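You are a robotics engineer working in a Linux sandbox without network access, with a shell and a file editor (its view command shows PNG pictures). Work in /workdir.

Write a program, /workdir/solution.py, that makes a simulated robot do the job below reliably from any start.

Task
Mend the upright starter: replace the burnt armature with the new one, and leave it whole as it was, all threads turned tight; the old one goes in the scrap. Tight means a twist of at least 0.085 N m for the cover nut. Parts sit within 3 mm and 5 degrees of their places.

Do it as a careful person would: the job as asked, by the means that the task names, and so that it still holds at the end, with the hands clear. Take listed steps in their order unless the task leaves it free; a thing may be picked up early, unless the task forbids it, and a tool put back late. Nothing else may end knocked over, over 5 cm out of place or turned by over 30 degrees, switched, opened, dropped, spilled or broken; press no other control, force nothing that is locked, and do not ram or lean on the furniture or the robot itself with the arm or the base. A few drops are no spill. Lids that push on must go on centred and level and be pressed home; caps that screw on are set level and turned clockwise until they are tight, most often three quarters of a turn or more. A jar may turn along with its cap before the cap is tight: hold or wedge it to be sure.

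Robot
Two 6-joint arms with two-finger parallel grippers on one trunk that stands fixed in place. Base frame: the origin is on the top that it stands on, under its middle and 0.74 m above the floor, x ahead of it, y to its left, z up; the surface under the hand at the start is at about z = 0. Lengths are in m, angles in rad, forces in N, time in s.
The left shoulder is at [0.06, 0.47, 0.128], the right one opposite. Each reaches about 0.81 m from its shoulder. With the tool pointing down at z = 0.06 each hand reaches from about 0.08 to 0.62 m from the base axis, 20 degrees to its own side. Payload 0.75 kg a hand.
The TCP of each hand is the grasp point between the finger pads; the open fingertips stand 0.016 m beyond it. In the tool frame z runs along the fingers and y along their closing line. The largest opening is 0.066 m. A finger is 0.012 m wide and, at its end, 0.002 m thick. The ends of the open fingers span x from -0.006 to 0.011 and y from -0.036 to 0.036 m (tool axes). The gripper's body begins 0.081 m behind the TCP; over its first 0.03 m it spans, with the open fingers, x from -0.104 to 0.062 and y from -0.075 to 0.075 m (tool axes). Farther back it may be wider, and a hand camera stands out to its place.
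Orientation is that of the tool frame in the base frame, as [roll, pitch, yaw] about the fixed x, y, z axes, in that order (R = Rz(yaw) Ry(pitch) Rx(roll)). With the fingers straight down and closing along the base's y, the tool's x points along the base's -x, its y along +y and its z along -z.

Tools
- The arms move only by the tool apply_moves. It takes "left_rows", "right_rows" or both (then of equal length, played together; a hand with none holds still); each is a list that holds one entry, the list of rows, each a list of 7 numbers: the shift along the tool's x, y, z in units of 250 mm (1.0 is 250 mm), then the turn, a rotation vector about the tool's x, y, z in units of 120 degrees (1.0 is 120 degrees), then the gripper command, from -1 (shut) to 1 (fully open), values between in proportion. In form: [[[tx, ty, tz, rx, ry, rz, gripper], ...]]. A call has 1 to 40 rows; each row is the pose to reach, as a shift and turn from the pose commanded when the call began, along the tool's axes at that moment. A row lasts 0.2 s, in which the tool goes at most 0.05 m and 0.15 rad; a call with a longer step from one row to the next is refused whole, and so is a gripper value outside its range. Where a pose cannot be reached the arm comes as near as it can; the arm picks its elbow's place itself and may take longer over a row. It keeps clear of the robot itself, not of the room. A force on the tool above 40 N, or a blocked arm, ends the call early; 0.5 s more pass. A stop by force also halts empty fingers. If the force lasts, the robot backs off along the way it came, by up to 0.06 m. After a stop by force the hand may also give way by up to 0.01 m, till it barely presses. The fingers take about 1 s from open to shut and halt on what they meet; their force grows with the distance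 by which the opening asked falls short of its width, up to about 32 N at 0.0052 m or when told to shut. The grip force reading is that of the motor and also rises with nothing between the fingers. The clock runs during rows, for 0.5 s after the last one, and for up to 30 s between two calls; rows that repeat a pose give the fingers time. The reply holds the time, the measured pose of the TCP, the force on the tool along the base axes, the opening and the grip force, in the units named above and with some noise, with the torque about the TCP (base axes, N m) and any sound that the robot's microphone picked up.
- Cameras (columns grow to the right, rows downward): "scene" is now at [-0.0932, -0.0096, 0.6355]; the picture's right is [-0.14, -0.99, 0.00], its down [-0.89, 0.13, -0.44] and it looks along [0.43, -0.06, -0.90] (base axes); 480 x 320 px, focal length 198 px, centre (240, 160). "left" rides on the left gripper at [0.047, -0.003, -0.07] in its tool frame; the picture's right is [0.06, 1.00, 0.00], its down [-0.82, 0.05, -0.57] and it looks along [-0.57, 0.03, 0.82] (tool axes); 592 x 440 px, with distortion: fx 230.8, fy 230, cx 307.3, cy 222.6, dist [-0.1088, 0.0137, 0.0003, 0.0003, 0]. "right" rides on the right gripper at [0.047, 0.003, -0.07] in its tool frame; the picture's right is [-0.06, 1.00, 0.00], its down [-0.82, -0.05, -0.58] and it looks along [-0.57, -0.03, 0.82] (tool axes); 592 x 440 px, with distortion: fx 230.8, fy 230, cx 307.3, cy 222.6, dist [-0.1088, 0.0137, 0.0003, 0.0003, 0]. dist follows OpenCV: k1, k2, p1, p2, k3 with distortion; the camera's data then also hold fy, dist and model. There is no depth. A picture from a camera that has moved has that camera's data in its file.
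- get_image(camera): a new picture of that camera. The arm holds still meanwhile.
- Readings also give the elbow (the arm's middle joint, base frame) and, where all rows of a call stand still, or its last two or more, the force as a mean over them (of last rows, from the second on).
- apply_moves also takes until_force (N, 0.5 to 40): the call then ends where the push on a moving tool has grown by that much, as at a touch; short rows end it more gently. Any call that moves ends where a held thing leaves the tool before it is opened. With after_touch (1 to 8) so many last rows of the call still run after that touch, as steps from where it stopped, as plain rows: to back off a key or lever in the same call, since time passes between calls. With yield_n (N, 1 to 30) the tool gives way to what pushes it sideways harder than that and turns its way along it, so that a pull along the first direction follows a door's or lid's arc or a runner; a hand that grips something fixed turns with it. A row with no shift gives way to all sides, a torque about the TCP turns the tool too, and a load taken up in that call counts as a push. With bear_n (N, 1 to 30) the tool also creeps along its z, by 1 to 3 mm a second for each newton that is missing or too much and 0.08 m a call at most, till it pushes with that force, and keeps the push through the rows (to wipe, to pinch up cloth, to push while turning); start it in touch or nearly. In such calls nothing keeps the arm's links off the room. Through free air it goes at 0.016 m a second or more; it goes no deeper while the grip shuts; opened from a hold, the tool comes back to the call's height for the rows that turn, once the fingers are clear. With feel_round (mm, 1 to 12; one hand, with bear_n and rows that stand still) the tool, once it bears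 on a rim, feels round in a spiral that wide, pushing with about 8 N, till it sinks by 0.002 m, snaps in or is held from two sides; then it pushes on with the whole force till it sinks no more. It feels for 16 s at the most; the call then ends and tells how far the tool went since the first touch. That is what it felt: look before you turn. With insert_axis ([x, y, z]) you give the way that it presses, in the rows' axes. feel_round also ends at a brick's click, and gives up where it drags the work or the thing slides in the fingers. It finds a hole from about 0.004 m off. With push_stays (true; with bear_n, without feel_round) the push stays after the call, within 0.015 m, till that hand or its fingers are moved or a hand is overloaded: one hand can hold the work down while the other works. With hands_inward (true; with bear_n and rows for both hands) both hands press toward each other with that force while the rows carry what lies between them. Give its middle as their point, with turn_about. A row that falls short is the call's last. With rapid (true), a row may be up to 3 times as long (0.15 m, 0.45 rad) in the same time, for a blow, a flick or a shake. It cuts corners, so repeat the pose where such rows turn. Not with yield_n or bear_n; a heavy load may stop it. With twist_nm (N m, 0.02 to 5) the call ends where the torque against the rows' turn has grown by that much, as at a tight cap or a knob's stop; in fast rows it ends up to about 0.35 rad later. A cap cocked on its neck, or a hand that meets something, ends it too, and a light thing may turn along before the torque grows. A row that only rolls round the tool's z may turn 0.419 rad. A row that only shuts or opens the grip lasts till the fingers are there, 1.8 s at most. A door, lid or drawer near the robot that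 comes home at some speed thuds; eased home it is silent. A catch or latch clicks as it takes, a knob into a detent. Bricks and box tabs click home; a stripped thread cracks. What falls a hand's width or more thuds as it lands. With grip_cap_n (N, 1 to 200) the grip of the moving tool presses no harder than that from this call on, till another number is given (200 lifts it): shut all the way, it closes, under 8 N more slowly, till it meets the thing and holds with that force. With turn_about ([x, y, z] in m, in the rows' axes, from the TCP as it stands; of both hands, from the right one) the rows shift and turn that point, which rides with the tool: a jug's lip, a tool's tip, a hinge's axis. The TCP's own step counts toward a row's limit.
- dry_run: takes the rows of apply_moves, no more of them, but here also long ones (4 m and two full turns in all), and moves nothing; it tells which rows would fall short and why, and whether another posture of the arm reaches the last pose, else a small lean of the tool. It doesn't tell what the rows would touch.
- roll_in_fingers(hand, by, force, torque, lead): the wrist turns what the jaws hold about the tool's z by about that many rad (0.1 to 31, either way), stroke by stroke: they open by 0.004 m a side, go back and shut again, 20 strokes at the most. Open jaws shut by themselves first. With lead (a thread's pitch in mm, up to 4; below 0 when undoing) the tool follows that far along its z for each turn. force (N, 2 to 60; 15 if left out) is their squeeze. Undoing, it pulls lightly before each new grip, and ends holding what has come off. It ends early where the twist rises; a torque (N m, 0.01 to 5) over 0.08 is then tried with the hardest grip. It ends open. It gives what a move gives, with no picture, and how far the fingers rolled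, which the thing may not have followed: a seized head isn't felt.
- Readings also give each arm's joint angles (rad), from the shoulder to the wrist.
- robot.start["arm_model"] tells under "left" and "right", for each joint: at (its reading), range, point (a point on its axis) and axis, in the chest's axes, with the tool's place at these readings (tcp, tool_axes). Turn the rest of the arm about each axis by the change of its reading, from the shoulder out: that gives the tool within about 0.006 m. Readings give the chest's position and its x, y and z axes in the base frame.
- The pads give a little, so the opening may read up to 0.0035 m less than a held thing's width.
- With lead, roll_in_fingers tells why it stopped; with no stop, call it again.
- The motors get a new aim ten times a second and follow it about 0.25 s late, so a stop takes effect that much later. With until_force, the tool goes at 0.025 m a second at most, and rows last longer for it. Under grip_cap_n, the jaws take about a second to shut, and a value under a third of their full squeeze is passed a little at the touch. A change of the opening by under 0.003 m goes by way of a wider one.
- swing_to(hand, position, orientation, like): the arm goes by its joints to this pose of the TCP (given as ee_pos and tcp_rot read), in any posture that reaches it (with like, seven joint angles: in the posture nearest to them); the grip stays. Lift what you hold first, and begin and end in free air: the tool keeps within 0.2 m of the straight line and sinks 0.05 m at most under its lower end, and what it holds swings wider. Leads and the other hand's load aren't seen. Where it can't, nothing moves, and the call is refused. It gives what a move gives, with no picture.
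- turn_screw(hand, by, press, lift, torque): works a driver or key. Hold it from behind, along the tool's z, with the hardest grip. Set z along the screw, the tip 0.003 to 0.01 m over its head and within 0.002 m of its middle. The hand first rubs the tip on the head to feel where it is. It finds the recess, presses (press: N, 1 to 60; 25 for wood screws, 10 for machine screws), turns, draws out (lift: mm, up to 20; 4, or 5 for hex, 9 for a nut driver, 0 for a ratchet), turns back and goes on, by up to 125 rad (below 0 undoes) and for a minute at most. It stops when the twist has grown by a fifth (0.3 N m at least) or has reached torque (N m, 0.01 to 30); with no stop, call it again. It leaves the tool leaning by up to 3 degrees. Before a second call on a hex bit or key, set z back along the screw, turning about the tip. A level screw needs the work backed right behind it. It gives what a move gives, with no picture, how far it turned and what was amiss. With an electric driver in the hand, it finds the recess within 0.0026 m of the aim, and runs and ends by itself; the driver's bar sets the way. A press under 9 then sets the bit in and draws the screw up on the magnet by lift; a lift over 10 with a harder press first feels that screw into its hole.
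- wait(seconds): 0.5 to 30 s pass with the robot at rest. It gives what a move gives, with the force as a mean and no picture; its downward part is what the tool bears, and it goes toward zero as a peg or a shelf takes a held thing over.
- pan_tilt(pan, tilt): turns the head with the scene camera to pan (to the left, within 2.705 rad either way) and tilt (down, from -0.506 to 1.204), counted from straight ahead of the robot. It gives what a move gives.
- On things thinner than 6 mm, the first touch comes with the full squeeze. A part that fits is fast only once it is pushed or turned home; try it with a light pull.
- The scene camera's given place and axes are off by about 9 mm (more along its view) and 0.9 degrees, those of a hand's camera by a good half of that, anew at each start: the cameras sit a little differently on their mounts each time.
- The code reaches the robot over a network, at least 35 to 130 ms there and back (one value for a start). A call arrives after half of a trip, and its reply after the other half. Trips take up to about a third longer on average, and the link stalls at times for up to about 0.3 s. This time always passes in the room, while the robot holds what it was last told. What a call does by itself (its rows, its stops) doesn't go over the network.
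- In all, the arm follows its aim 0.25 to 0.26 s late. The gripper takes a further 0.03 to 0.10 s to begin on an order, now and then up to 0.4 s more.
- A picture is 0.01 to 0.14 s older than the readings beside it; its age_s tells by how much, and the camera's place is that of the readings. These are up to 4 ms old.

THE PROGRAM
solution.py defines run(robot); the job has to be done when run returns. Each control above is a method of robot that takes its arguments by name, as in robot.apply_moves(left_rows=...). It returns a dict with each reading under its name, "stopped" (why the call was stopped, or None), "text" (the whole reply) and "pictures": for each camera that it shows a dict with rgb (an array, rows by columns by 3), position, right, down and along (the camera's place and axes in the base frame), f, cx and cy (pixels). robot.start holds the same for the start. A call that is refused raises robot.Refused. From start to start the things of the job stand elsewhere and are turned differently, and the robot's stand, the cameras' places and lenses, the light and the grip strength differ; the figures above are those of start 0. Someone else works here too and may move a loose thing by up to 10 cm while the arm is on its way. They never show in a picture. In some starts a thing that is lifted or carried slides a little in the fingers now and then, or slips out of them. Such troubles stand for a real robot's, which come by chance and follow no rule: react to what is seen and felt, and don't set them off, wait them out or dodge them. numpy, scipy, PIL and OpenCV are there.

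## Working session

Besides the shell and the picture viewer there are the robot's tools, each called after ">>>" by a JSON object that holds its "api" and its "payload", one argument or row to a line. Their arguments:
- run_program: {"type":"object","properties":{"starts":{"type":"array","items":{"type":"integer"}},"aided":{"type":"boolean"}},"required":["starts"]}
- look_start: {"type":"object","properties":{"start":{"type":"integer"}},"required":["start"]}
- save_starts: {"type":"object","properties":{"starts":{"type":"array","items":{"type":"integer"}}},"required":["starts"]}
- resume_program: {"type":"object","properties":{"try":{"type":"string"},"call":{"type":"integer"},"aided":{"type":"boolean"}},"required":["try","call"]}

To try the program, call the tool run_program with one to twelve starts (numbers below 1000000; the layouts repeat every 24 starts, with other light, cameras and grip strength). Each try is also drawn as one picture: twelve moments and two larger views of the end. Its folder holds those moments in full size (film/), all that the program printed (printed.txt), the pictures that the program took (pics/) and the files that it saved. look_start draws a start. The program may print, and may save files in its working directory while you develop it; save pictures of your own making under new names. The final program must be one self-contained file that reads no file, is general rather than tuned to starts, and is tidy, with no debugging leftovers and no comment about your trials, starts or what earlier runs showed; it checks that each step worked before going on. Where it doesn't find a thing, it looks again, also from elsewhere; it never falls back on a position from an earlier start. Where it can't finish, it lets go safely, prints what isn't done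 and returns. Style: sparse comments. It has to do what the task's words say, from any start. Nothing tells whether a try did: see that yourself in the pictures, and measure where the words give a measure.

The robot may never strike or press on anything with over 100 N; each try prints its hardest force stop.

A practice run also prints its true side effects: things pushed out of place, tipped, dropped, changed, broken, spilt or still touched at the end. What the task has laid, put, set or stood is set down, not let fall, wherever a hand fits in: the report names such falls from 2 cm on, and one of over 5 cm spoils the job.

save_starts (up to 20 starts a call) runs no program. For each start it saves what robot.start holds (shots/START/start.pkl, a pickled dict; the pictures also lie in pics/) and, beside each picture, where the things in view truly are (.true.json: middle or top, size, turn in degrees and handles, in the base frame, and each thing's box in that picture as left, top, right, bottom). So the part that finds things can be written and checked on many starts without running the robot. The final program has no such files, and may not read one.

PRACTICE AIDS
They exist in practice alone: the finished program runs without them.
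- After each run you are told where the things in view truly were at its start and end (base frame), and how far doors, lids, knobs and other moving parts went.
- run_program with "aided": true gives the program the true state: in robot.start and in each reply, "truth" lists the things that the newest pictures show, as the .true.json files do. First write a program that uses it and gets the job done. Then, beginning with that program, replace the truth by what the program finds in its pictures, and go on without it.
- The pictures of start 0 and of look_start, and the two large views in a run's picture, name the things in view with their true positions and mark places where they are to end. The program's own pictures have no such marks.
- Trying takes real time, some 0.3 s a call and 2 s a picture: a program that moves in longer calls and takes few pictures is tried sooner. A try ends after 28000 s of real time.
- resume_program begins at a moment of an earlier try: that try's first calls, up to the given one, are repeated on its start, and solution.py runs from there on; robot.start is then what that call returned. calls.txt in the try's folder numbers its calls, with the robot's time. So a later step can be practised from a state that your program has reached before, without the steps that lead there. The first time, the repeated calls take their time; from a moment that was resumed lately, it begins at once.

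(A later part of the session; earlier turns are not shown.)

```bash
cd /workdir/src; cat g_job.py
```

```text
# ---------------------------------------------------------------- handling

LIGHT_GRIP = 10
LOOKOUTS = lattice([0.12, 0.28, 0.44], [-0.33, -0.11, 0.11, 0.33], 0)
PROBES = np.array([(0, 0), (0, 0), (1, 0), (-1, 0), (0, 1), (0, -1), (1.4, 1.4), (-1.4, -1.4), (1.4, -1.4), (-1.4, 1.4)])


class Hands(Bench):
    """Finding, taking and placing parts."""

    def seats(self, part):
        return part.alike(self.belief.starter() @ part.seat)

    def free_places(self, part, rest=None):
        """Poses on bare table, away from all things."""
        xs, ys = np.arange(-0.05, 0.6, 0.005), np.arange(-0.5, 0.4, 0.005)
        grid = lattice(xs, ys, 0)
        seen = apply(inv(self.bare.camera), grid)
        bare = (self.bare.sample(self.bare.plain(), seen) > 0.5) & self.bare.shows(seen)
        bare = cv2.medianBlur(np.uint8(bare).reshape(len(ys), len(xs)), 3)
        free = 0.005 * cv2.distanceTransform(np.pad(bare, 1), cv2.DIST_L2, 5)[1:-1, 1:-1].ravel() + 0.005
        coarse = (grid[:, 0] > 0.03) & (abs(grid[:, 1]) < 0.3) & (np.round(grid[:, :2] / 0.005) % 4 == 0).all(1)
        grid, free = grid[coarse], free[coarse]
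        things = [(HOUSING, self.belief.starter())] + [(thing.shape, thing.pose) for thing in self.others(part)]
        for shape, T in things:
            free = np.minimum(free, norm(grid[:, None, :2] - apply(T, shape.points())[:, :2]).min(1))
        need = min(0.05 if part in self.nuts else 0.075 if part.weight else 0.065, np.sort(free)[-40])
        rest = part.rests[0] if rest is None else rest
        return [pose(p) @ spin(a) @ rest for p in grid[free >= need] for a in np.arange(12) * 30 * DEG]

    def others(self, part, within=np.inf):
        """The loose things round a part, nearest first."""
        here = np.zeros(3) if part.pose is None else part.foot()[:3, 3]
        distance = lambda thing: norm((apply(thing.pose, thing.shape.points()) - here)[:, :2]).min()
        loose = [thing for thing in self.things if thing.pose is not None and thing is not part]
        return sorted((thing for thing in loose if distance(thing) < within), key=distance)

    def ways(self, part, sources, targets, eases=(1, 0.4, 0)):
        """Arms, grips and holds that take a part from one of the sources to one of the targets, best first."""
        room = self.room(part)
        arms = sorted(self.arms, key=lambda arm: norm(arm.shoulder - self.where(part)[:3, 3]))
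        loose = part not in self.fitted and targets[0][2, 3] < 0.026
        grips = [grip for grip in part.grips if grip.suits(sources[0]) and (loose or grip.fits)]
        for ease, grip in product(eases, grips):
            for hold, arm in product(grip.holds, arms):
                fits = lambda place: room.admits(arm, part.way(place, grip, hold), grip.wide, ease)
                some = lambda places: filter(fits, places[::len(places) // 150 * 2 + 1])
                if next(some(sources), None) is not None and next(some(targets), None) is not None:
                    yield from ((arm, grip, hold, source) for source in some(sources))

    def plan(self, part, targets):
        here = self.where(part)
        outward = here[:3, 3] - min((arm.shoulder for arm in self.arms), key=lambda at: norm(at - here[:3, 3]))
        sources = sorted(part.alike(here), key=lambda T: -T[:3, 0] @ outward)
        return next(self.ways(part, sources, targets), None) if targets else None

    def choose(self, arm, places):
        """The place for the held part that takes the least motion."""
        room, way = self.room(), lambda place: arm.held.way(place, arm.style, arm.hold)
        effort = lambda place: norm((arm.joints(way(place)[-1]) - arm.q) * [1, 1, 0.6, 0.4, 0.4, 0.15])
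        for ease, place in product((1, 0.4, 0, -0.5, -1.5), sorted(places, key=effort)):
            if room.admits(arm, way(place), arm.style.wide, ease):
                return place
        raise Trouble(f"the {arm.held.name} can't be put in place as it is held")

    # Finding

    def find(self, arm, thing):
        picture = arm.look()
        if thing in self.fitted:
            if not self.sight(arm, picture):
                self.find_starter()
        elif not self.spot(picture, thing):
            self.search(thing)

    def find_starter(self):
        for arm in self.arms:
            self.move(arm, PARK)
        x, y = self.belief.starter()[:2, 3]
        places = table_places((x - 0.13, x + 0.13), (y - 0.13, y + 0.13), 0.008)
        score, T = hunt(self.overview(), self.starter_shape(), [UPRIGHT], places, 0.003)
        if score < 0.3:
            raise Trouble("the starter isn't found")
        turn = wrap(heading(T[:3, 0]) - heading(self.belief.starter()[:3, 0]), np.pi)
        self.belief.place_starter(pose(T[:3, 3], self.belief.starter()[:3, :3]) @ spin(turn), 0.006, 2 * DEG)

    def look_over(self, place, heights=(0.17, 0.22, 0.27)):
        """Bring a hand's camera over this place. Gives the arm."""
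        room = self.room()
        arms = sorted(self.arms, key=lambda arm: (bool(arm.held), norm(arm.shoulder - place)))
        for height, lean, arm in product(heights, (0, 0.3, -0.3, 0.6), arms):
            R = rot(heading(place - arm.shoulder) * Z) @ rot(-lean * Y) @ DOWN
            T = pose(place - R @ [0.02 - 0.3 * height, 0, height], R)
            if arm.reaches(T, margin=0.06) and room.clearance(arm, arm.joints(T), OPEN, arm.burden()) > 0.02:
                self.travel(arm, T)
                return arm

    def guesses(self, thing, last):
        """Look round the last place, on the starter and all over the table. Yields likely poses of a thing."""
        top = apply(self.belief.starter(), PLATE_Z * MM * Z)
        for place in sorted([last, top, *LOOKOUTS], key=lambda at: norm((at - last)[:2]) - 0.04 * (at is top)):
            arm = self.look_over(place) if place is not top or isinstance(thing, Part) else None
            if arm and place is top:
                picture = arm.look()
                self.sight(arm, picture)
                seat = self.belief.starter() @ thing.seat
                fits = [self.fit(picture, thing, raised(seat, z), 0.004, 6 * DEG)
                        for z in np.arange(0, min(thing.entry - seat[2, 3] + 0.008, 0.04), 0.008)]
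                score, T = max(((share * (T[2, 3] > seat[2, 3] - 0.0025), T) for share, T in fits), key=first)
            elif arm:
                places = place + table_places((-0.15, 0.15), (-0.15, 0.15), thing.shape.size() / 25 + 0.003)
                picture = arm.look().behind(self.starter_shape(), self.belief.starter())
                score, T = hunt(picture, thing.shape, thing.rests, self.grounded(places, thing), 0.003, tries=6)
                self.report("search " + thing.name, score, gap(pose(last), T), np.eye(6))
            if arm and score > 0.36:
                yield T

    def search(self, thing):
        """Find a loose thing that isn't where it was, and make sure of it from close by."""
        last, thing.pose = thing.pose, None
        try:
            for T in self.guesses(thing, flat(thing.foot(last))[:3, 3]):
                thing.pose = T @ spin(np.pi) if T[2, 2] > 0.7 and T[:3, 0] @ last[:3, 0] < 0 else T
                arm = self.look_over(thing.foot()[:3, 3], 0.06 + thing.shape.size() / 2 + np.arange(4) * 0.04)
                if arm and self.spot(arm.look(), thing) and self.apart(thing, thing.foot()[:3, 3]):
                    last = thing.pose
                    return
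                thing.pose = None
        finally:
            thing.pose = last
        raise Trouble(f"the {thing.name} isn't found")

    def grounded(self, places, thing):
        """Places raised onto what is there, without those that other parts take up."""
        for T, half, height in ((self.belief.starter(), (75, 58), 10.5), (self.tray.pose, (76, 51), 4)):
            if isinstance(thing, Part):
                places[(abs(apply(inv(T), places)[:, :2]) < np.array(half) * MM).all(1), 2] = height * MM
        return places[self.apart(thing, places)]

    def apart(self, thing, places):
        """Which of these places aren't those of a part that could be taken for this one."""
        free = np.ones(places.shape[:-1], bool)
        for other in self.others(thing) if isinstance(thing, Part) else []:
            if isinstance(other, Part) and (thing in self.nuts or other not in self.nuts):
                free &= norm((places - other.foot()[:3, 3])[..., :2]) > (0.014 if other in self.nuts else 0.026)
        return free

    def inspect(self, part):
        """Look closely at a loose part and the things round it, so that the hand may come nearer to them."""
        arm = self.look_over(part.foot()[:3, 3], (0.13, 0.17, 0.22))
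        if arm:
            picture = arm.look()
            for thing in self.others(part, 0.12):
                if self.spot(picture, thing):
                    thing.margin = 0.003
            if not self.spot(picture, part):
                self.search(part)

    # Taking

    def approach(self, part, targets):
        """Bring open fingers round the part."""
        arm = grip = hold = None
        for _ in range(6):
            here = self.where(part)
            if not (arm and grip.suits(here) and self.room(part).admits(arm, part.way(here, grip, hold), grip.wide)):
                plan = self.plan(part, targets)
                if plan is None:
                    raise Trouble(f"no hand can move the {part.name}")
                arm, grip, hold, here = plan
                if part in self.fitted:
                    part.seat = inv(self.belief.starter()) @ here
                else:
                    part.pose = here
            self.travel(arm, raised(part.way(here, grip, hold)[0], min(HOVER, part.lift(here))), grip.wide)
            over = arm.q
            self.find(arm, part)
            if norm(gap(here, self.where(part)) * [1, 1, 1, 0.03, 0.03, 0.03]) < 0.0035 and norm(arm.q - over) < 0.02:
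                T = part.way(self.where(part), grip, hold)[0]
                arm.glide(raised(T, 0.01), T, step=0.005)
                arm.settle(T, within=0.7 * MM)
                self.trace(arm, "round " + part.name, T)
                if norm(gap(T, arm.tool())[:3]) < 0.003:
                    return arm, grip, hold
                arm.glide(raised(arm.tool(), HOVER), free=False)
        raise Trouble(f"the fingers don't get round the {part.name}")

    def take(self, part, targets):
        arm, grip, hold = self.approach(part, targets)
        place = self.where(part)
        if part in self.nuts and abs(place[2, 2]) < 0.7:
            arm.lower(0.014, step=0.003, lag=0.004)
            arm.relax()
            hold = inv(arm.tool()) @ place
        arm.fingers(0, LIGHT_GRIP if grip.swings(place) else 200)
        self.possess(arm, part, grip, hold)
        path = part.way(place, grip, hold)[1:]
        if grip.swings(place):
            arm.glide(*path[:-1], step=0.005, free=False)
            arm.fingers(0)
            path = path[-1:]
        arm.glide(*path, step=0.005, free=False)
        self.trace(arm, "lifted", path[-1])
        self.watch(arm)
        return arm

    def fetch(self, part, targets):
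        """Take a loose part so that it can go to one of the targets, and first make that possible."""
        for attempt in range(6):
            if self.plan(part, targets):
                break
            if attempt:
                self.make_way(part, targets)
            else:
                self.inspect(part)
        return self.take(part, targets)

    def relays(self, part, targets):
        """Sets of places from which a part comes nearer to its targets, best first."""
        for rest, lean in zip(part.rests, NUT_LEANS if part in self.nuts else part.rests[:1]):
            free = self.free_places(part, rest)
            for places in ([way[-1] for way in islice(self.ways(part, free, targets, eases=(0.5,)), 60)], free):
                targets = [T @ inv(rest) @ lean for T in places]
                yield from (places, targets)

    def make_way(self, part, targets):
        """Lay a part where or how it is easier to take, or else move a part that is next to it."""
        for thing in [part, *(other for other in self.others(part, 0.08) if isinstance(other, Part))]:
            for places in self.relays(part, targets) if thing is part else [self.free_places(thing)]:
                if self.plan(thing, places):
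                    return self.lay(self.take(thing, places), places)

    def possess(self, arm, part, grip, hold):
        self.trace(arm, "pinched")
        if not grip.holding(arm.opening):
            raise Trouble(f"the fingers miss the {part.name}")
        arm.held, arm.style, arm.hold, arm.load, part.pose = part, grip, hold, part.weight, None
        if part in self.fitted:
            self.fitted.remove(part)

    def watch(self, arm, strict=False, guided=False):
        """See how the held part sits in the fingers. Gives the picture of what is round it."""
        if arm.opening < EMPTY or strict and not arm.style.holding(arm.opening):
            raise Trouble(f"the {arm.held.name} has slipped")
        picture = arm.look()
        if not self.sight_held(arm, picture, guided) and strict:
            raise Trouble(f"the {arm.held.name} isn't seen in the hand")
        return picture.behind(arm.held.shape, arm.tool() @ arm.hold)

    # Placing

    def carry(self, arm, places, above=0.0):
        """Bring the held part over one of these places. Gives that place and a picture from there."""
        for _ in range(4):
            place, hold = self.choose(arm, places), arm.hold
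            self.travel(arm, raised(arm.held.way(place, arm.style, hold)[-1], above))
            picture = self.watch(arm)
            if norm(gap(hold, arm.hold)[3:]) < 4 * DEG:
                return place, picture
        raise Trouble(f"the {arm.held.name} doesn't keep still in the fingers")

    def lay(self, arm, places):
        self.put_down(arm, self.carry(arm, places)[0])

    def put_down(self, arm, place):
        part = arm.held
        path = part.way(place, arm.style, arm.hold)[::-1]
        arm.glide(*path[:-1], raised(path[-1], 0.007), step=0.006, free=False)
        arm.hold = inv(path[-1]) @ place
        height = gap(path[-1], arm.tool())[2]
        arm.lower(height + 0.01, step=0.003, lag=0.003 if arm.style.swings(place) else 0.005, clear=height - 0.005)
        self.release(arm)
        part.pose = raised(flat(part.foot()), min(part.foot()[2, 3], 0.008)) @ part.rest(part.pose)
        self.find(arm, part)

    def release(self, arm):
        part, arm.load = arm.held, 0.0
        arm.relax()
        pose_left = arm.tool() @ arm.hold
        arm.fingers(arm.style.wide)
        arm.held, part.pose = None, pose_left
        arm.glide(raised(arm.tool(), min(HOVER, part.lift(part.pose))), step=0.006)

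    def insert(self, arm):
        """Lower the held part onto its seat, feeling round where it is stopped on the way."""
        part = arm.held
        place, picture = self.carry(arm, self.seats(part))
        part.seat = inv(self.belief.starter()) @ place
        if not self.sight(arm, picture):
            self.find_starter()
            raise Trouble("the starter isn't where it was")
        rise = top = part.entry - part.seat[2, 3] + 0.003
        drift, reach = np.zeros(2), 2 * MM if part.weight else 0.8 * MM
        for probe in PROBES * reach:
            aim = lambda: pose(np.r_[probe - drift, rise]) @ self.belief.starter() @ part.seat @ inv(arm.hold)
            arm.glide(aim(), step=0.005)
            self.sight(arm, self.watch(arm, strict=True, guided=rise < top))
            arm.settle(aim(), point=arm.hold[:3, 3])
            self.trace(arm, "aimed", aim())
            arm.lower(rise + 0.008, step=0.0045, clear=rise - 0.037 if part.weight else 0)
            self.watch(arm, guided=True)
            *aside, short = gap(self.belief.starter() @ part.seat, arm.tool() @ arm.hold)[:3]
            self.trace(arm, "short %.1f" % (short / MM))
            if short < (0.004 if part.weight else 0.002):
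                self.release(arm)
                if self.stands(arm, part) > (0.004 if part.weight else 0.0025):
                    raise Trouble(f"the {part.name} doesn't sit in its place")
                self.fitted.append(part)
                part.pose = None
                return
            rise, drift = min(short + 0.004, top), (0.6 * (aside - probe + drift)).clip(-reach, reach)
        raise Trouble(f"the {part.name} doesn't go home")

    def stands(self, arm, part):
        """Look how far a part's highest side stands above its seat."""
        picture = arm.look()
        self.sight(arm, picture if part in self.fitted else picture.behind(part.shape, self.belief.starter() @ part.seat))
        picture.camera = arm.tool() @ arm.mount()
        seat = self.belief.starter() @ part.seat
        doubt = spread([0.8 * MM, 0.8 * MM, 2.5 * MM], [2 * DEG, 2 * DEG, 1.5 * DEG])
        found, share = match(picture.behind(HOUSING, self.belief.starter()), part.shape, seat, doubt)
        self.report("seated " + part.name, share, gap(seat, found), doubt)
        off = gap(seat, found)
        return off[2] + norm(off[3:5]) * norm(part.shape.points()[:, :2]).max() if share > 0.35 else np.inf

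    def recover(self):
        """After trouble: draw the hands up, find what they have lost and lay down what they hold."""
        for arm in self.arms:
            if norm(arm.q - PARK) < 0.2 and not arm.held:
                continue
            arm.sync()
            part, rise = arm.held, HOVER
            if part:
                arm.fingers(0)
                at = arm.tool() @ arm.hold
                if arm.opening < EMPTY:
                    arm.held, arm.load, part.pose = None, 0.0, flat(at) @ part.rests[0]
                elif norm(gap(self.belief.starter(), at)[:2]) < 0.05:
                    rise = part.clear - at[2, 3]
            elif arm.grip == 0:
                arm.fingers(min(arm.opening + 0.012, OPEN))
            if rise > 0 and arm.reaches(raised(arm.tool(), rise)):
                arm.glide(raised(arm.tool(), rise), step=0.005, free=False)
            if arm.held:
                self.watch(arm)
                rests = part.rests[:1] if arm.style.suits(UPRIGHT) or part.weight else NUT_RESTS[1:]
                self.lay(arm, [place for rest in rests for place in self.free_places(part, rest)])
            elif part:
                self.search(part)


# ---------------------------------------------------------------- the job

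PITCH, THREAD = 0.8 * MM, 5 * MM
FLAT = 60 * DEG
# Jaws that squeeze a nut's flats are forced apart by a twist of at least their force times this lever.
TIGHT, NUT_SQUEEZE, NUT_LEVER = 0.085, 28, 5 * MM


class Job(Hands):
    def steps(self):
        a, b = self.nuts
        return [("take the first nut off", self.set_aside, a), ("take the second nut off", self.set_aside, b),
                ("take the cover off", self.set_aside, self.cover), ("take the brush plate off", self.set_aside, self.plate),
                ("scrap the burnt armature", self.scrap, self.burnt), ("put the new armature in", self.install, self.new),
                ("put the brush plate on", self.install, self.plate), ("put the cover on", self.install, self.cover),
                ("screw the first nut on", self.run_down, a), ("screw the second nut on", self.run_down, b),
                ("tighten the nuts", self.tighten, [b, a])]

    def persist(self, step, *arguments):
        for attempt in range(8):
            try:
                if attempt:
                    self.recover()
                return step(*arguments)
            except (Trouble, self.robot.Refused) as error:
                trouble = error
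                self.complain(error)
        raise trouble

    def withdraw(self):
        """Let go of everything and park the arms."""
        for arm in self.arms:
            with suppress(Trouble, self.robot.Refused):
                if arm.held:
                    arm.lower(0.3, step=0.008)
            with suppress(Trouble, self.robot.Refused):
                if arm.held:
                    self.release(arm)
            with suppress(Trouble, self.robot.Refused):
                self.move(arm, PARK)

    def set_aside(self, part):
        if self.where(part)[2, 3] > 0.05:
            places = self.free_places(part)
            self.lay((self.unscrew if self.on_stud(part) else self.take)(part, places), places)

    def scrap(self, part):
        places = lambda: [raised(flat(self.tray.pose), 4 * MM) @ spin(a * DEG) @ LYING for a in (0, 180, 12, -12, 168, 192)]
        arm = None
        for _ in range(6):
            if part.pose is not None and (abs(apply(inv(self.tray.pose), part.foot()[:3, 3])) < [0.055, 0.04, 0.012]).all():
                return
            if not (arm and arm.held):
                arm = (self.take if part in self.fitted else self.fetch)(part, places())
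            place, picture = self.carry(arm, places(), above=0.03)
            before = self.tray.pose
            if not self.spot(picture, self.tray):
                self.search(self.tray)
            elif norm(gap(before, self.tray.pose)[:2]) < 0.008:
                self.put_down(arm, place)
        raise Trouble("the burnt armature isn't in the scrap tray")

    def install(self, part):
        if part not in self.fitted and not self.on_stud(part):
            self.insert(self.fetch(part, self.seats(part)))

    # Nuts

    def on_stud(self, nut):
        """Whether it is a nut on its stud, where it may also have fallen back."""
        if nut in self.nuts and nut.pose is not None and nut.pose[2, 2] > 0.98:
            if (abs(gap(self.belief.starter() @ nut.seat, nut.pose)[:3]) < 0.003).all():
                self.fitted.append(nut)
                nut.pose = None
        return nut in self.nuts and nut in self.fitted

    def grip_nut(self, arm, nut, start, across=0.0, force=200):
        """Grip a nut by its flats, with the wrist rolled to about start."""
        hold = pose(across * X) @ NUT_GRIP.holds[0]
        back = FLAT * np.trunc((start - arm.rolled()) / FLAT + 0.1 * np.sign(start))
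        for turn in (back, -np.sign(start) * FLAT / 3, -np.sign(start) * FLAT / 3):
            if arm.grip != NUT_GRIP.wide:
                arm.fingers(NUT_GRIP.wide)
            if turn:
                arm.roll(turn)
            T = pose(self.where(nut)[:3, 3]) @ spin(heading((arm.tool() @ hold)[:3, 0])) @ inv(hold)
            arm.settle(T, within=0.8 * MM, height=0.8 * MM, twist=2 * DEG)
            arm.fingers(0, force)
            if arm.opening < 0.0108:
                break
        if not NUT_GRIP.holding(arm.opening):
            raise Trouble("the fingers miss the cover nut")

    def turn_nut(self, arm, nut, angle, **options):
        """Turn the gripped nut clockwise. Gives whether the twist rose."""
        start = arm.rolled()
        stopped = arm.roll(angle, **options)
        self.shift_nut(nut, -PITCH * (arm.rolled() - start) / (2 * np.pi))
        self.trace(arm, "turned %.0f" % ((arm.rolled() - start) / DEG))
        return stopped

    def shift_nut(self, nut, height):
        nut.seat[2, 3] = np.clip(nut.seat[2, 3] + height, NUT_Z * MM, NUT_Z * MM + THREAD)

    def leave_nut(self, arm, nut):
        """Let go of a nut, and check that it has gone down as far as it was turned."""
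        arm.relax()
        arm.fingers(NUT_GRIP.wide)
        arm.glide(raised(arm.tool(), 0.025))
        height = self.stands(arm, nut)
        if 0.002 < height < np.inf:
            self.shift_nut(nut, height - 0.001)
            raise Trouble("the cover nut hasn't gone down")

    def unscrew(self, nut, places):
        """Undo a nut till a light pull lifts it, and take it off."""
        arm, grip, hold = self.approach(nut, places)
        pull = 0.0045
        for _ in range(16):
            self.grip_nut(arm, nut, 160 * DEG)
            self.turn_nut(arm, nut, -FLAT * np.trunc((arm.rolled() + 165 * DEG) / FLAT))
            if nut.seat[2, 3] > NUT_Z * MM + THREAD - 1e-5:
                T = raised(arm.tool(), pull)
                arm.glide(T, step=0.002, free=False, relax=False)
                self.trace(arm, "pulled", T)
                if T[2, 3] - arm.tool()[2, 3] < pull / 2:
                    self.possess(arm, nut, grip, hold)
                    arm.glide(raised(arm.tool(), nut.clear - (arm.tool() @ hold)[2, 3]), step=0.005, free=False)
                    self.watch(arm)
                    return arm
                arm.relax()
                pull = min(pull + 0.002, 0.0105)
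        raise Trouble("the cover nut doesn't come off")

    def run_down(self, nut):
        """Put a nut on and turn it till it almost bears: tightened alone, it would tip the cover."""
        self.install(nut)
        arm, *_ = self.approach(nut, self.seats(nut))
        left = lambda: (nut.seat[2, 3] - NUT_Z * MM - 0.3 * MM) / PITCH * 2 * np.pi
        while left() > 20 * DEG:
            self.grip_nut(arm, nut, -160 * DEG)
            if self.turn_nut(arm, nut, min(left(), 160 * DEG - arm.rolled()), twist_nm=0.06):
                break
        self.leave_nut(arm, nut)
        if left() > 2.5 * 2 * np.pi:
            self.set_aside(nut)
            raise Trouble("the cover nut jams on its thread")

    def snug(self, nut):
        """Turn a nut till its flats force the jaws apart. Gives the angle that this took."""
        arm, *_ = self.approach(nut, self.seats(nut))
        for stroke in range(14):
            self.grip_nut(arm, nut, -50 * DEG, across=1.5 * MM, force=NUT_SQUEEZE)
            flats = arm.opening
            for step in range(8):
                self.turn_nut(arm, nut, 10 * DEG, step=0.1)
                flats = min(flats, arm.opening)
                if flats < 0.0097:
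                    break
                if flats < 0.0108 and arm.opening > flats + 0.0005 and arm.squeeze * NUT_LEVER > TIGHT:
                    nut.seat[2, 3] = NUT_Z * MM
                    self.leave_nut(arm, nut)
                    return (8 * stroke + step + 1) * 10 * DEG
        self.leave_nut(arm, nut)
        raise Trouble("the cover nut doesn't get tight")

    def tighten(self, nuts):
        """Tighten the nuts by turns, till one has stayed tight while the other was turned."""
        for k in range(6):
            if self.snug(nuts[k % 2]) < 55 * DEG and k >= 2:
                return
        raise Trouble("the cover nuts don't stay tight")


def run(robot):
    job = Job(robot)
    steps = [("find the starter and its parts", job.survey), *job.steps()]
    try:
        while steps:
            job.persist(*steps[0][1:])
            steps.pop(0)
    except (Trouble, robot.Refused) as trouble:
        print(f"Stopped: {trouble}. Not done: {'; '.join(map(first, steps))}.")
        with suppress(Trouble, robot.Refused):
            job.recover()
    job.withdraw()
```

```bash
cd /workdir/src; cat f_job.py e_room.py
```

```text
# ---------------------------------------------------------------- seeing

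class Thing:
    def __init__(self, name, shape, rests=(UPRIGHT,), margin=0.006):
        self.name, self.shape, self.rests, self.margin = name, shape, rests, margin
        self.pose = None

    def rest(self, T):
        return min(self.rests, key=lambda rest: abs(rest[2, 2] - T[2, 2]))

    def foot(self, T=None):
        """The frame on the table under it."""
        T = self.pose if T is None else T
        return T @ inv(self.rest(T))


class Part(Thing):
    """A part of the starter: it meets its guides at the height entry, and is free of the starter at clear."""

    def __init__(self, name, shape, grips, seat, entry, clear, turns=1, rests=(UPRIGHT,), weight=0.0):
        super().__init__(name, shape, rests)
        self.seat, self.entry, self.clear = pose(np.array(seat) * MM), entry * MM, clear * MM
        self.grips, self.turns, self.weight = grips, turns, weight

    def lift(self, place):
        """How far it must rise from this place to hang clear."""
        return max(self.clear - place[2, 3], 0.012) if place[2, 2] > 0.7 and place[2, 3] > 0.018 else HOVER

    def way(self, place, grip, hold):
        """Tool poses from its rest at place till it hangs clear. An armature swings up between the fingers."""
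        if not grip.swings(place):
            rise = self.lift(place)
            return [raised(place, z) @ inv(hold) for z in np.linspace(0, rise, int(rise / 0.04) + 2)]
        poses = [inclined(place, angle) for angle in np.linspace(0, SWING - np.arcsin(place[2, 2]), 7)]
        tools = [pose(apply(W, PAD) - apply(poses[-1], PAD)) @ poses[-1] @ inv(hold) for W in poses]
        return tools + [raised(tools[-1], 0.015)]

    def alike(self, T):
        """The poses in which it is as it is at T. Lying, its y axis is taken level."""
        if abs(T[2, 2]) < 0.7:
            return [T @ spin(heading(-T[2, :2]))]
        return [T @ spin(2 * np.pi * k / self.turns) for k in range(self.turns)]


def table_places(xs, ys, pitch):
    return lattice(np.arange(*xs, pitch), np.arange(*ys, pitch), 0)


class Bench:
    """The robot, and what it knows of the things before it."""

    def __init__(self, robot):
        self.robot, self.belief = robot, Belief()
        self.arms = [Arm(self, side) for side in ("left", "right")]
        self.nuts = [Part("cover nut", NUT, [NUT_GRIP, *LOOSE_NUT_GRIPS], (k * STUD_X, 0, NUT_Z),
                          STUD_TOP, 166, 12, NUT_RESTS) for k in (-1, 1)]
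        self.cover = Part("end cover", COVER, [COVER_GRIP], (0, 0, COVER_Z), STUD_TOP - 20, 165)
        self.plate = Part("brush plate", PLATE, [PLATE_GRIP], (0, 0, PLATE_Z), STUD_TOP, 168, rests=[pose(4 * MM * Z)])
        self.burnt, self.new = (
            Part(name, shape, [CORE_GRIP, COMMUTATOR_GRIP], (0, 0, ARMATURE_Z), PLATE_Z, 125, 24, [LYING, UPRIGHT], 4.4)
            for name, shape in (("burnt armature", BURNT), ("new armature", NEW)))
        self.block, self.tray = Thing("block", BLOCK), Thing("scrap tray", TRAY, margin=0.004)
        self.leaflet = Thing("leaflet", LEAFLET, margin=0.01)
        self.fitted = [self.burnt, self.plate, self.cover, *self.nuts]
        self.things = [*self.fitted, self.new, self.block, self.tray, self.leaflet]
        self.head_error = np.zeros(3)
        self.bare = None

    def call(self, name, **arguments):
        reply = getattr(self.robot, name)(**arguments)
        for arm in self.arms:
            arm.read(reply)
        return reply

    def picture(self, camera):
        return Picture(self.robot.get_image(camera=camera)["pictures"][camera])

    def where(self, thing):
        return self.belief.starter() @ thing.seat if thing in self.fitted else thing.pose

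    def starter_shape(self):
        return Shape((HOUSING, UPRIGHT), *((part.shape, part.seat) for part in self.fitted))

    def room(self, without=None):
        """All obstacles but this one, which tells how high the table is there."""
        there = [thing for thing in self.things if thing is not without and self.where(thing) is not None]
        floor = without.foot()[2, 3] if without and without.pose is not None else 0
        return Room([(HOUSING, self.belief.starter(), 0.002)] + [
            (thing.shape, self.where(thing), 0.002 if thing in self.fitted else thing.margin) for thing in there],
            min(floor, 0))

    def travel(self, arm, goal, opening=OPEN):
        """Swing to a pose round whatever is in the way, with empty fingers this wide. The other arm makes room."""
        for other in self.arms:
            if other is not arm and norm(other.q - PARK) > 0.2:
                self.move(other, PARK)
        if not arm.held:
            if opening > arm.opening + 0.002 and self.room().clearance(arm, arm.q, opening) < 0.005:
                arm.glide(raised(arm.tool(), 0.025))
            arm.grip = opening
        self.move(arm, arm.joints(goal))

    def move(self, arm, goal):
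        if norm(goal - arm.q) > 0.003:
            arm.swing(*self.room().route(arm, goal, max(arm.opening, arm.grip), arm.burden())[1:])

    def overview(self, pan=-0.1, tilt=1.03):
        self.call("pan_tilt", pan=pan, tilt=tilt)
        picture = self.picture("scene")
        picture.camera[:3, 3] += self.head_error
        return picture

    def survey(self):
        """Find everything with the head camera, and learn both arms' errors at the starter."""
        for arm in self.arms:
            arm.sync()
            arm.swing(arm.q - 0.15 * np.eye(6)[1], PARK)
        starter = Thing("starter", self.starter_shape())
        sought = {starter: ((0.05, 0.55), (-0.35, 0.35), 0.012), self.new: ((0, 0.6), (-0.5, 0.4), 0.007),
                  self.block: ((0, 0.6), (-0.5, 0.25), 0.01), self.tray: ((0, 0.6), (-0.65, 0.3), 0.012),
                  self.leaflet: ((0.2, 0.7), (-0.3, 0.3), 0.015)}
        scores = dict.fromkeys(sought, 0.25)
        for view in ((-0.1, 1.03), (-0.45, 0.95), (0.25, 1.15)):
            picture = self.overview(*view)
            self.bare = self.bare or picture
            for thing in [thing for thing in sought if scores[thing] < 0.5]:
                yaws = np.arange(-45, 46, 5) if thing is self.leaflet else np.arange(0, 360, 15)
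                score, T = hunt(picture, thing.shape, thing.rests[:1], table_places(*sought[thing]), 0.003, yaws * DEG)
                if score > scores[thing]:
                    scores[thing], thing.pose = score, flat(thing.foot(T)) @ thing.rest(T)
            if min(scores.values()) >= 0.5:
                break
        for thing in (starter, self.new, self.tray):
            if thing.pose is None:
                raise Trouble(f"the {thing.name} isn't found")
        self.belief.place_starter(starter.pose, 0.015, 2 * DEG)
        for arm in sorted(self.arms, key=lambda arm: -norm(arm.shoulder - starter.pose[:3, 3])):
            self.calibrate(arm)
        self.head_error = (self.belief.starter() - starter.pose)[:3, 3]
        self.bare.camera[:3, 3] += self.head_error
        for thing in self.things:
            if thing.pose is not None:
                thing.pose = pose(self.head_error) @ thing.pose

    def calibrate(self, arm):
        self.sight_fingers(arm)
        seen = 0
        for turn, pitch, roll, up in ((0, 0.25, 0, 0.1), (1.3, 0, 0.3, 0.07), (2.6, -0.3, 0, 0.06), (-0.2, 0, -0.3, 0.05),
                                      (-1.3, 0.3, 0, 0.06), (-2.6, 0, 0, 0.05)):
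            top, room = apply(self.belief.starter(), STUD_TOP * MM * Z), self.room()
            outward = heading(top - arm.shoulder)
            for lean in np.arange(0, 1, 0.15):
                R = rot(outward * Z) @ rot(-lean * Y) @ rot(turn * Z) @ rot(-pitch * Y) @ rot(roll * X) @ DOWN
                T = pose(top - R[:, 2] * (up + TIP), R)
                if arm.reaches(T, margin=0.06) and room.clearance(arm, arm.joints(T), OPEN) > 0.015:
                    self.travel(arm, T)
                    seen += self.sight(arm, arm.look())
                    break
        if seen < 2:
            raise Trouble(f"the {arm.side} hand's camera doesn't find the starter")

    def learn(self, picture, shape, predict, states, slack, least):
        """Fit a shape where the belief predicts it in the camera's frame, and correct the belief."""
        T, H = self.belief.linearise(predict, states)
        prior = H @ self.belief.P @ H.T + slack
        for widen in (2 * (np.trace(prior[:3, :3]) > 0.002 ** 2), 6):
            start = seek(picture, shape, T, widen * prior) if widen else None
            found, posterior, share = refine(picture, shape, T, prior, start)
            self.report("learn", share, gap(T, found), prior)
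            if share > least:
                self.belief.learn(H, prior, gap(T, found), posterior)
                return True
        return False

    def sight_fingers(self, arm):
        return self.learn(self.picture(arm.side), finger_shape(arm.opening), lambda: inv(arm.mount()),
                          arm.states[MOUNT], spread(0.3 * MM, 0.2 * DEG), 0.6)

    def sight(self, arm, picture):
        for shift, turn, least in ((0.15 * MM, 0.07 * DEG, 0.42), (5 * MM, 3 * DEG, 0.33)):
            self.belief.doubt_starter(shift, turn)
            if self.learn(picture, self.starter_shape(), lambda: inv(arm.tool() @ arm.mount()) @ self.belief.starter(),
                          [0, 1, 2, *arm.states], spread(0.15 * MM, 0.05 * DEG), least):
                picture.camera = arm.tool() @ arm.mount()
                return True
        return False

    def fit(self, picture, thing, T, slack=0.002, tilt=0.4 * DEG):
        """Fit a loose thing near T. Gives how well it matches, and its pose."""
        picture = picture.behind(self.starter_shape(), self.belief.starter())
        doubt = pivoted(spread([0.008, 0.008, slack], [tilt, tilt, 5 * DEG]), (T - thing.foot(T))[:3, 3])
        found, share = match(picture, thing.shape, T, doubt)
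        likeness = picture.likeness(thing.shape, inv(picture.camera) @ found)
        self.report("spot " + thing.name, share, gap(T, found), doubt, likeness, found[2, 2])
        return share * (likeness >= 0), found

    def spot(self, picture, thing):
        """Find a loose thing near its known place. A part may also lean on something, or have toppled."""
        share, found = self.fit(picture, thing, thing.pose)
        if isinstance(thing, Part) and share < 0.68:
            others = [self.fit(picture, thing, thing.pose, 0.005, 10 * DEG)]
            places = thing.foot()[:3, 3] + table_places((-0.02, 0.021), (-0.02, 0.021), 0.002)
            for rest in thing.rests if thing in self.nuts else []:
                others.append(self.fit(picture, thing, hunt(picture, thing.shape, [rest], places, 0.002, tries=3)[1]))
            other = max(others, key=first)
            if other[0] > share + 0.06:
                share, found = other
        if share > 0.4:
            thing.pose = found
        return share > 0.4

    def sight_held(self, arm, picture, guided):
        """Fit the held part in the tool. On its guides it can't have turned far."""
        tool, pad, shape = arm.tool(), np.array([0.0034, 0, TIP - 0.005]), arm.held.shape
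        picture = picture.behind(self.starter_shape(), self.belief.starter())
        best = (0.35, None)
        for slide, pivot in [(0.002, 3 * DEG)] + [(0.006, 15 * DEG)] * (not guided):
            doubt = pivoted(spread([slide, 0.4 * MM, slide], [1 * DEG, pivot, 1.5 * DEG]), arm.hold[:3, 3] - pad)
            found, share = match(picture, shape, tool @ arm.hold, turned(doubt, tool[:3, :3]))
            self.report("held " + arm.held.name, share, gap(arm.hold, inv(tool) @ found), doubt)
            if share > best[0]:
                best = (share + 0.05, inv(tool) @ found)
            if share > 0.55:
                break
        if best[1] is not None:
            arm.hold = best[1]
        return best[1] is not None
# ---------------------------------------------------------------- clearance

def hand_points():
    """Points on the left finger when shut, and on the gripper's body."""
    tip = np.array([(-2, 0, 16.5), (9, 0, 16.5), (-2, 2.5, 16.5), (9, 2.5, 16.5)])
    heel = np.array([(-24, 6, -45), (21, 6, -45), (-24, 25, -45), (21, 26, -45)])
    ends = [tip + (heel - tip) * t for t in np.linspace(0, 1, 14) ** 1.3]
    finger = [end[i] + (end[i + 1] - end[i]) * t for end in ends for i in (0, 2) for t in (0, 0.33, 0.67, 1)]
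    finger = np.vstack([finger, lattice([-24, -9, 6, 21], [6, 18, 30], [-54, -63, -72, -81])])
    body = [lattice([-30, -15, 0, 15, 30], np.arange(-72, 73, 12), [-84, -112]),
            lattice([30, 45, 60], [-18, -6, 6, 18], [-61, -76, -91, -112]),
            lattice([-105, -88, -70, -50], [-22, -7, 7, 22], [-96, -116, -137]),
            lattice([-32, 0, 32], [-42, -14, 14, 42], [-135, -160, -185, -210])]
    return finger * MM, np.vstack(body) * MM


FINGER, BODY = hand_points()


class Room:
    """The things that a hand must keep clear of, as (shape, pose, margin)."""

    def __init__(self, things, floor):
        self.floor = floor
        frame = Shape()
        frame.cylinder(60, 0, 30, x=15)
        frame.cylinder(32, 30, 650, x=10)
        things = things + [(frame, np.eye(4), 0.01)]
        for y in (-470, 470):
            foot = Shape()
            foot.cylinder(105, 0, 85)
            foot.cylinder(60, 85, 170)
            things.append((foot, pose(np.array([60, y, 0]) * MM), 0.01))
        self.things = [(Shape((shape, T)).solids, T[:3, 3], shape.size(), margin) for shape, T, margin in things]

    def distance(self, points, radii):
        least = (points[:, 2] - radii).min() - self.floor
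        for solids, centre, size, margin in self.things:
            near = norm(points - centre) < size + 0.04 + radii
            if near.any():
                P, r = points[near], radii[near] + margin
                least = min(least, *(((P @ N.T - d).max(1) - r).min() for N, d in solids))
        return min(least, 0.03)

    def clearance(self, arm, q, opening, load=np.zeros((0, 3))):
        """How much room the arm has at these readings, with points of a load in the tool frame."""
        T, finger = arm.tool(q), FINGER + opening / 2 * Y
        wrist, elbow = apply(T, -HAND * Z), arm.shoulder + rot(arm.sign * q[0] * Z) @ rot(q[1] * Y) @ UPPER
        points = np.vstack([apply(T, np.vstack([finger, finger * [1, -1, 1], load, BODY])), np.linspace(wrist, elbow, 6)])
        return self.distance(points, np.repeat([0, 0.005, 0.045], [2 * len(finger) + len(load), len(BODY), 6]))

    def admits(self, arm, poses, opening, ease=0.0):
        """Whether the tool can pass through these poses; ease up to 1 asks for room to spare."""
        return arm.reaches(*poses, margin=0.01 + 0.12 * max(ease, 0)) and all(
            self.clearance(arm, arm.joints(T), opening) > 0.002 * ease for T in poses)

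    def route(self, arm, goal, opening, load):
        """Joint angles to pass on the way to goal, with the arm drawn up as far as needed."""
        room = lambda q: self.clearance(arm, q, opening, load)
        ends = [(arm.tool(q), room(q)) for q in (arm.q, goal)]
        lifts, best = (0, 0.08, 0.18, 0.3, 0.45, 0.65), (-np.inf, None)
        for a, b in sorted(((a, b) for a in lifts for b in lifts), key=sum):
            stops = [arm.q, arm.drawn_up(arm.q, a), arm.drawn_up(goal, b), goal]
            spare = np.inf
            for q in (q for p in zip(stops, stops[1:]) for q in np.linspace(*p, int(norm(p[1] - p[0]) / 0.025) + 2)):
                T = arm.tool(q)
                needed = min(0.025, *(there + 0.12 * norm(gap(E, T) * [1, 1, 0.3, 0.1, 0.1, 0.1]) for E, there in ends))
                low = apply(T, np.vstack([load, TIP * Z]))[:, 2].min() - min(
                    0.06, *(0.5 * norm(gap(E, T)[:2]) for E, _ in ends))
                spare = min(spare, room(q) - needed + 0.003, low + 0.003)
                if spare < min(best[0], 0):
                    break
            best = max(best, (spare, stops), key=first)
            if spare >= 0:
                break
        if best[0] < -0.02:
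            raise Trouble(f"the {arm.side} arm finds no free way")
        return best[1]


# ---------------------------------------------------------------- grips

HOVER = 0.035
PAD, SWING = 96.5 * MM * Z, 60 * DEG


class Grip:
    """The ways that a part may sit in the tool, the opening to come with, and the readings when held."""

    def __init__(self, height, depth, tilts, wide, least, most, across=3.4, rolls=(0,), slopes=(0.7, 2), fits=False):
        self.wide, self.least, self.most, self.slopes, self.fits = wide, least, most, slopes, fits
        pad = pose(np.array([across * MM, 0, TIP - depth * MM]))
        self.holds = [pad @ inv(spin(roll * DEG) @ tipped(tilt, 0, height) @ pose(R=DOWN) @ spin(flip * np.pi))
                      for roll, (flip, tilt) in product(rolls, tilts)]

    def holding(self, opening):
        return self.least < opening < self.most

    def suits(self, place):
        return self.slopes[0] < place[2, 2] < self.slopes[1]

    def swings(self, place):
        return self is COMMUTATOR_GRIP and place[2, 2] < 0.5


def both_ways(*tilts):
    return [(flip, tilt) for tilt in tilts for flip in (0, 1)]


LEANS = both_ways(0, 6, -6, 12, -12, 20, -20)
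SLANTS = [(flip, -tilt) for tilts in ((30, 38, 22), (46, 14, 54)) for flip in (0, 1) for tilt in tilts]
NUT_GRIP = Grip(7, 3.5, [(0, 0)], 0.022, 0.008, 0.0135, across=0, fits=True)
LOOSE_NUT_GRIPS = [
    Grip(9.5, 3, both_ways(25, 40, 55), 0.02, 0.008, 0.0135),
    Grip(9, -1, both_ways(-56, -62, -80, -98, -120, -140), 0.022, 0.008, 0.015, slopes=(-0.7, 0.7)),
    Grip(7, -1, [(0.5, -98), (1.5, -98)], 0.023, 0.012, 0.016, rolls=(0, 25, -25, 45, -45), slopes=(-0.7, 0.7)),
    Grip(5, 3, both_ways(-150, -170, -130), 0.024, 0.008, 0.016, slopes=(-2, -0.7))]
COVER_GRIP = Grip(8, 4, LEANS, OPEN, 0.047, 0.054, fits=True)
PLATE_GRIP = Grip(8.6, 3, LEANS, 0.056, 0.039, 0.044, fits=True)
COMMUTATOR_GRIP = Grip(PAD[2] / MM, 4.5, SLANTS, 0.0285, 0.0185, 0.024, slopes=(-0.3, 2), fits=True)
CORE_GRIP = Grip(60, 6, both_ways(-90, -75, -105, -60, -120), 0.045, 0.033, 0.039, rolls=(0, 16, -16), slopes=(-0.5, 0.5))


def inclined(W, angle):
    """An armature lying at W, with its commutator raised by this angle and its low end resting."""
    along = np.array([W[0, 2], W[1, 2], 0]) / norm(W[:2, 2])
    rise = max(18.3 * np.cos(angle) - 43 * np.sin(angle), 4.8 * np.cos(angle)) - 18.3
    return nudge(W, np.r_[rise * MM * Z, angle * np.cross(along, Z)])
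```

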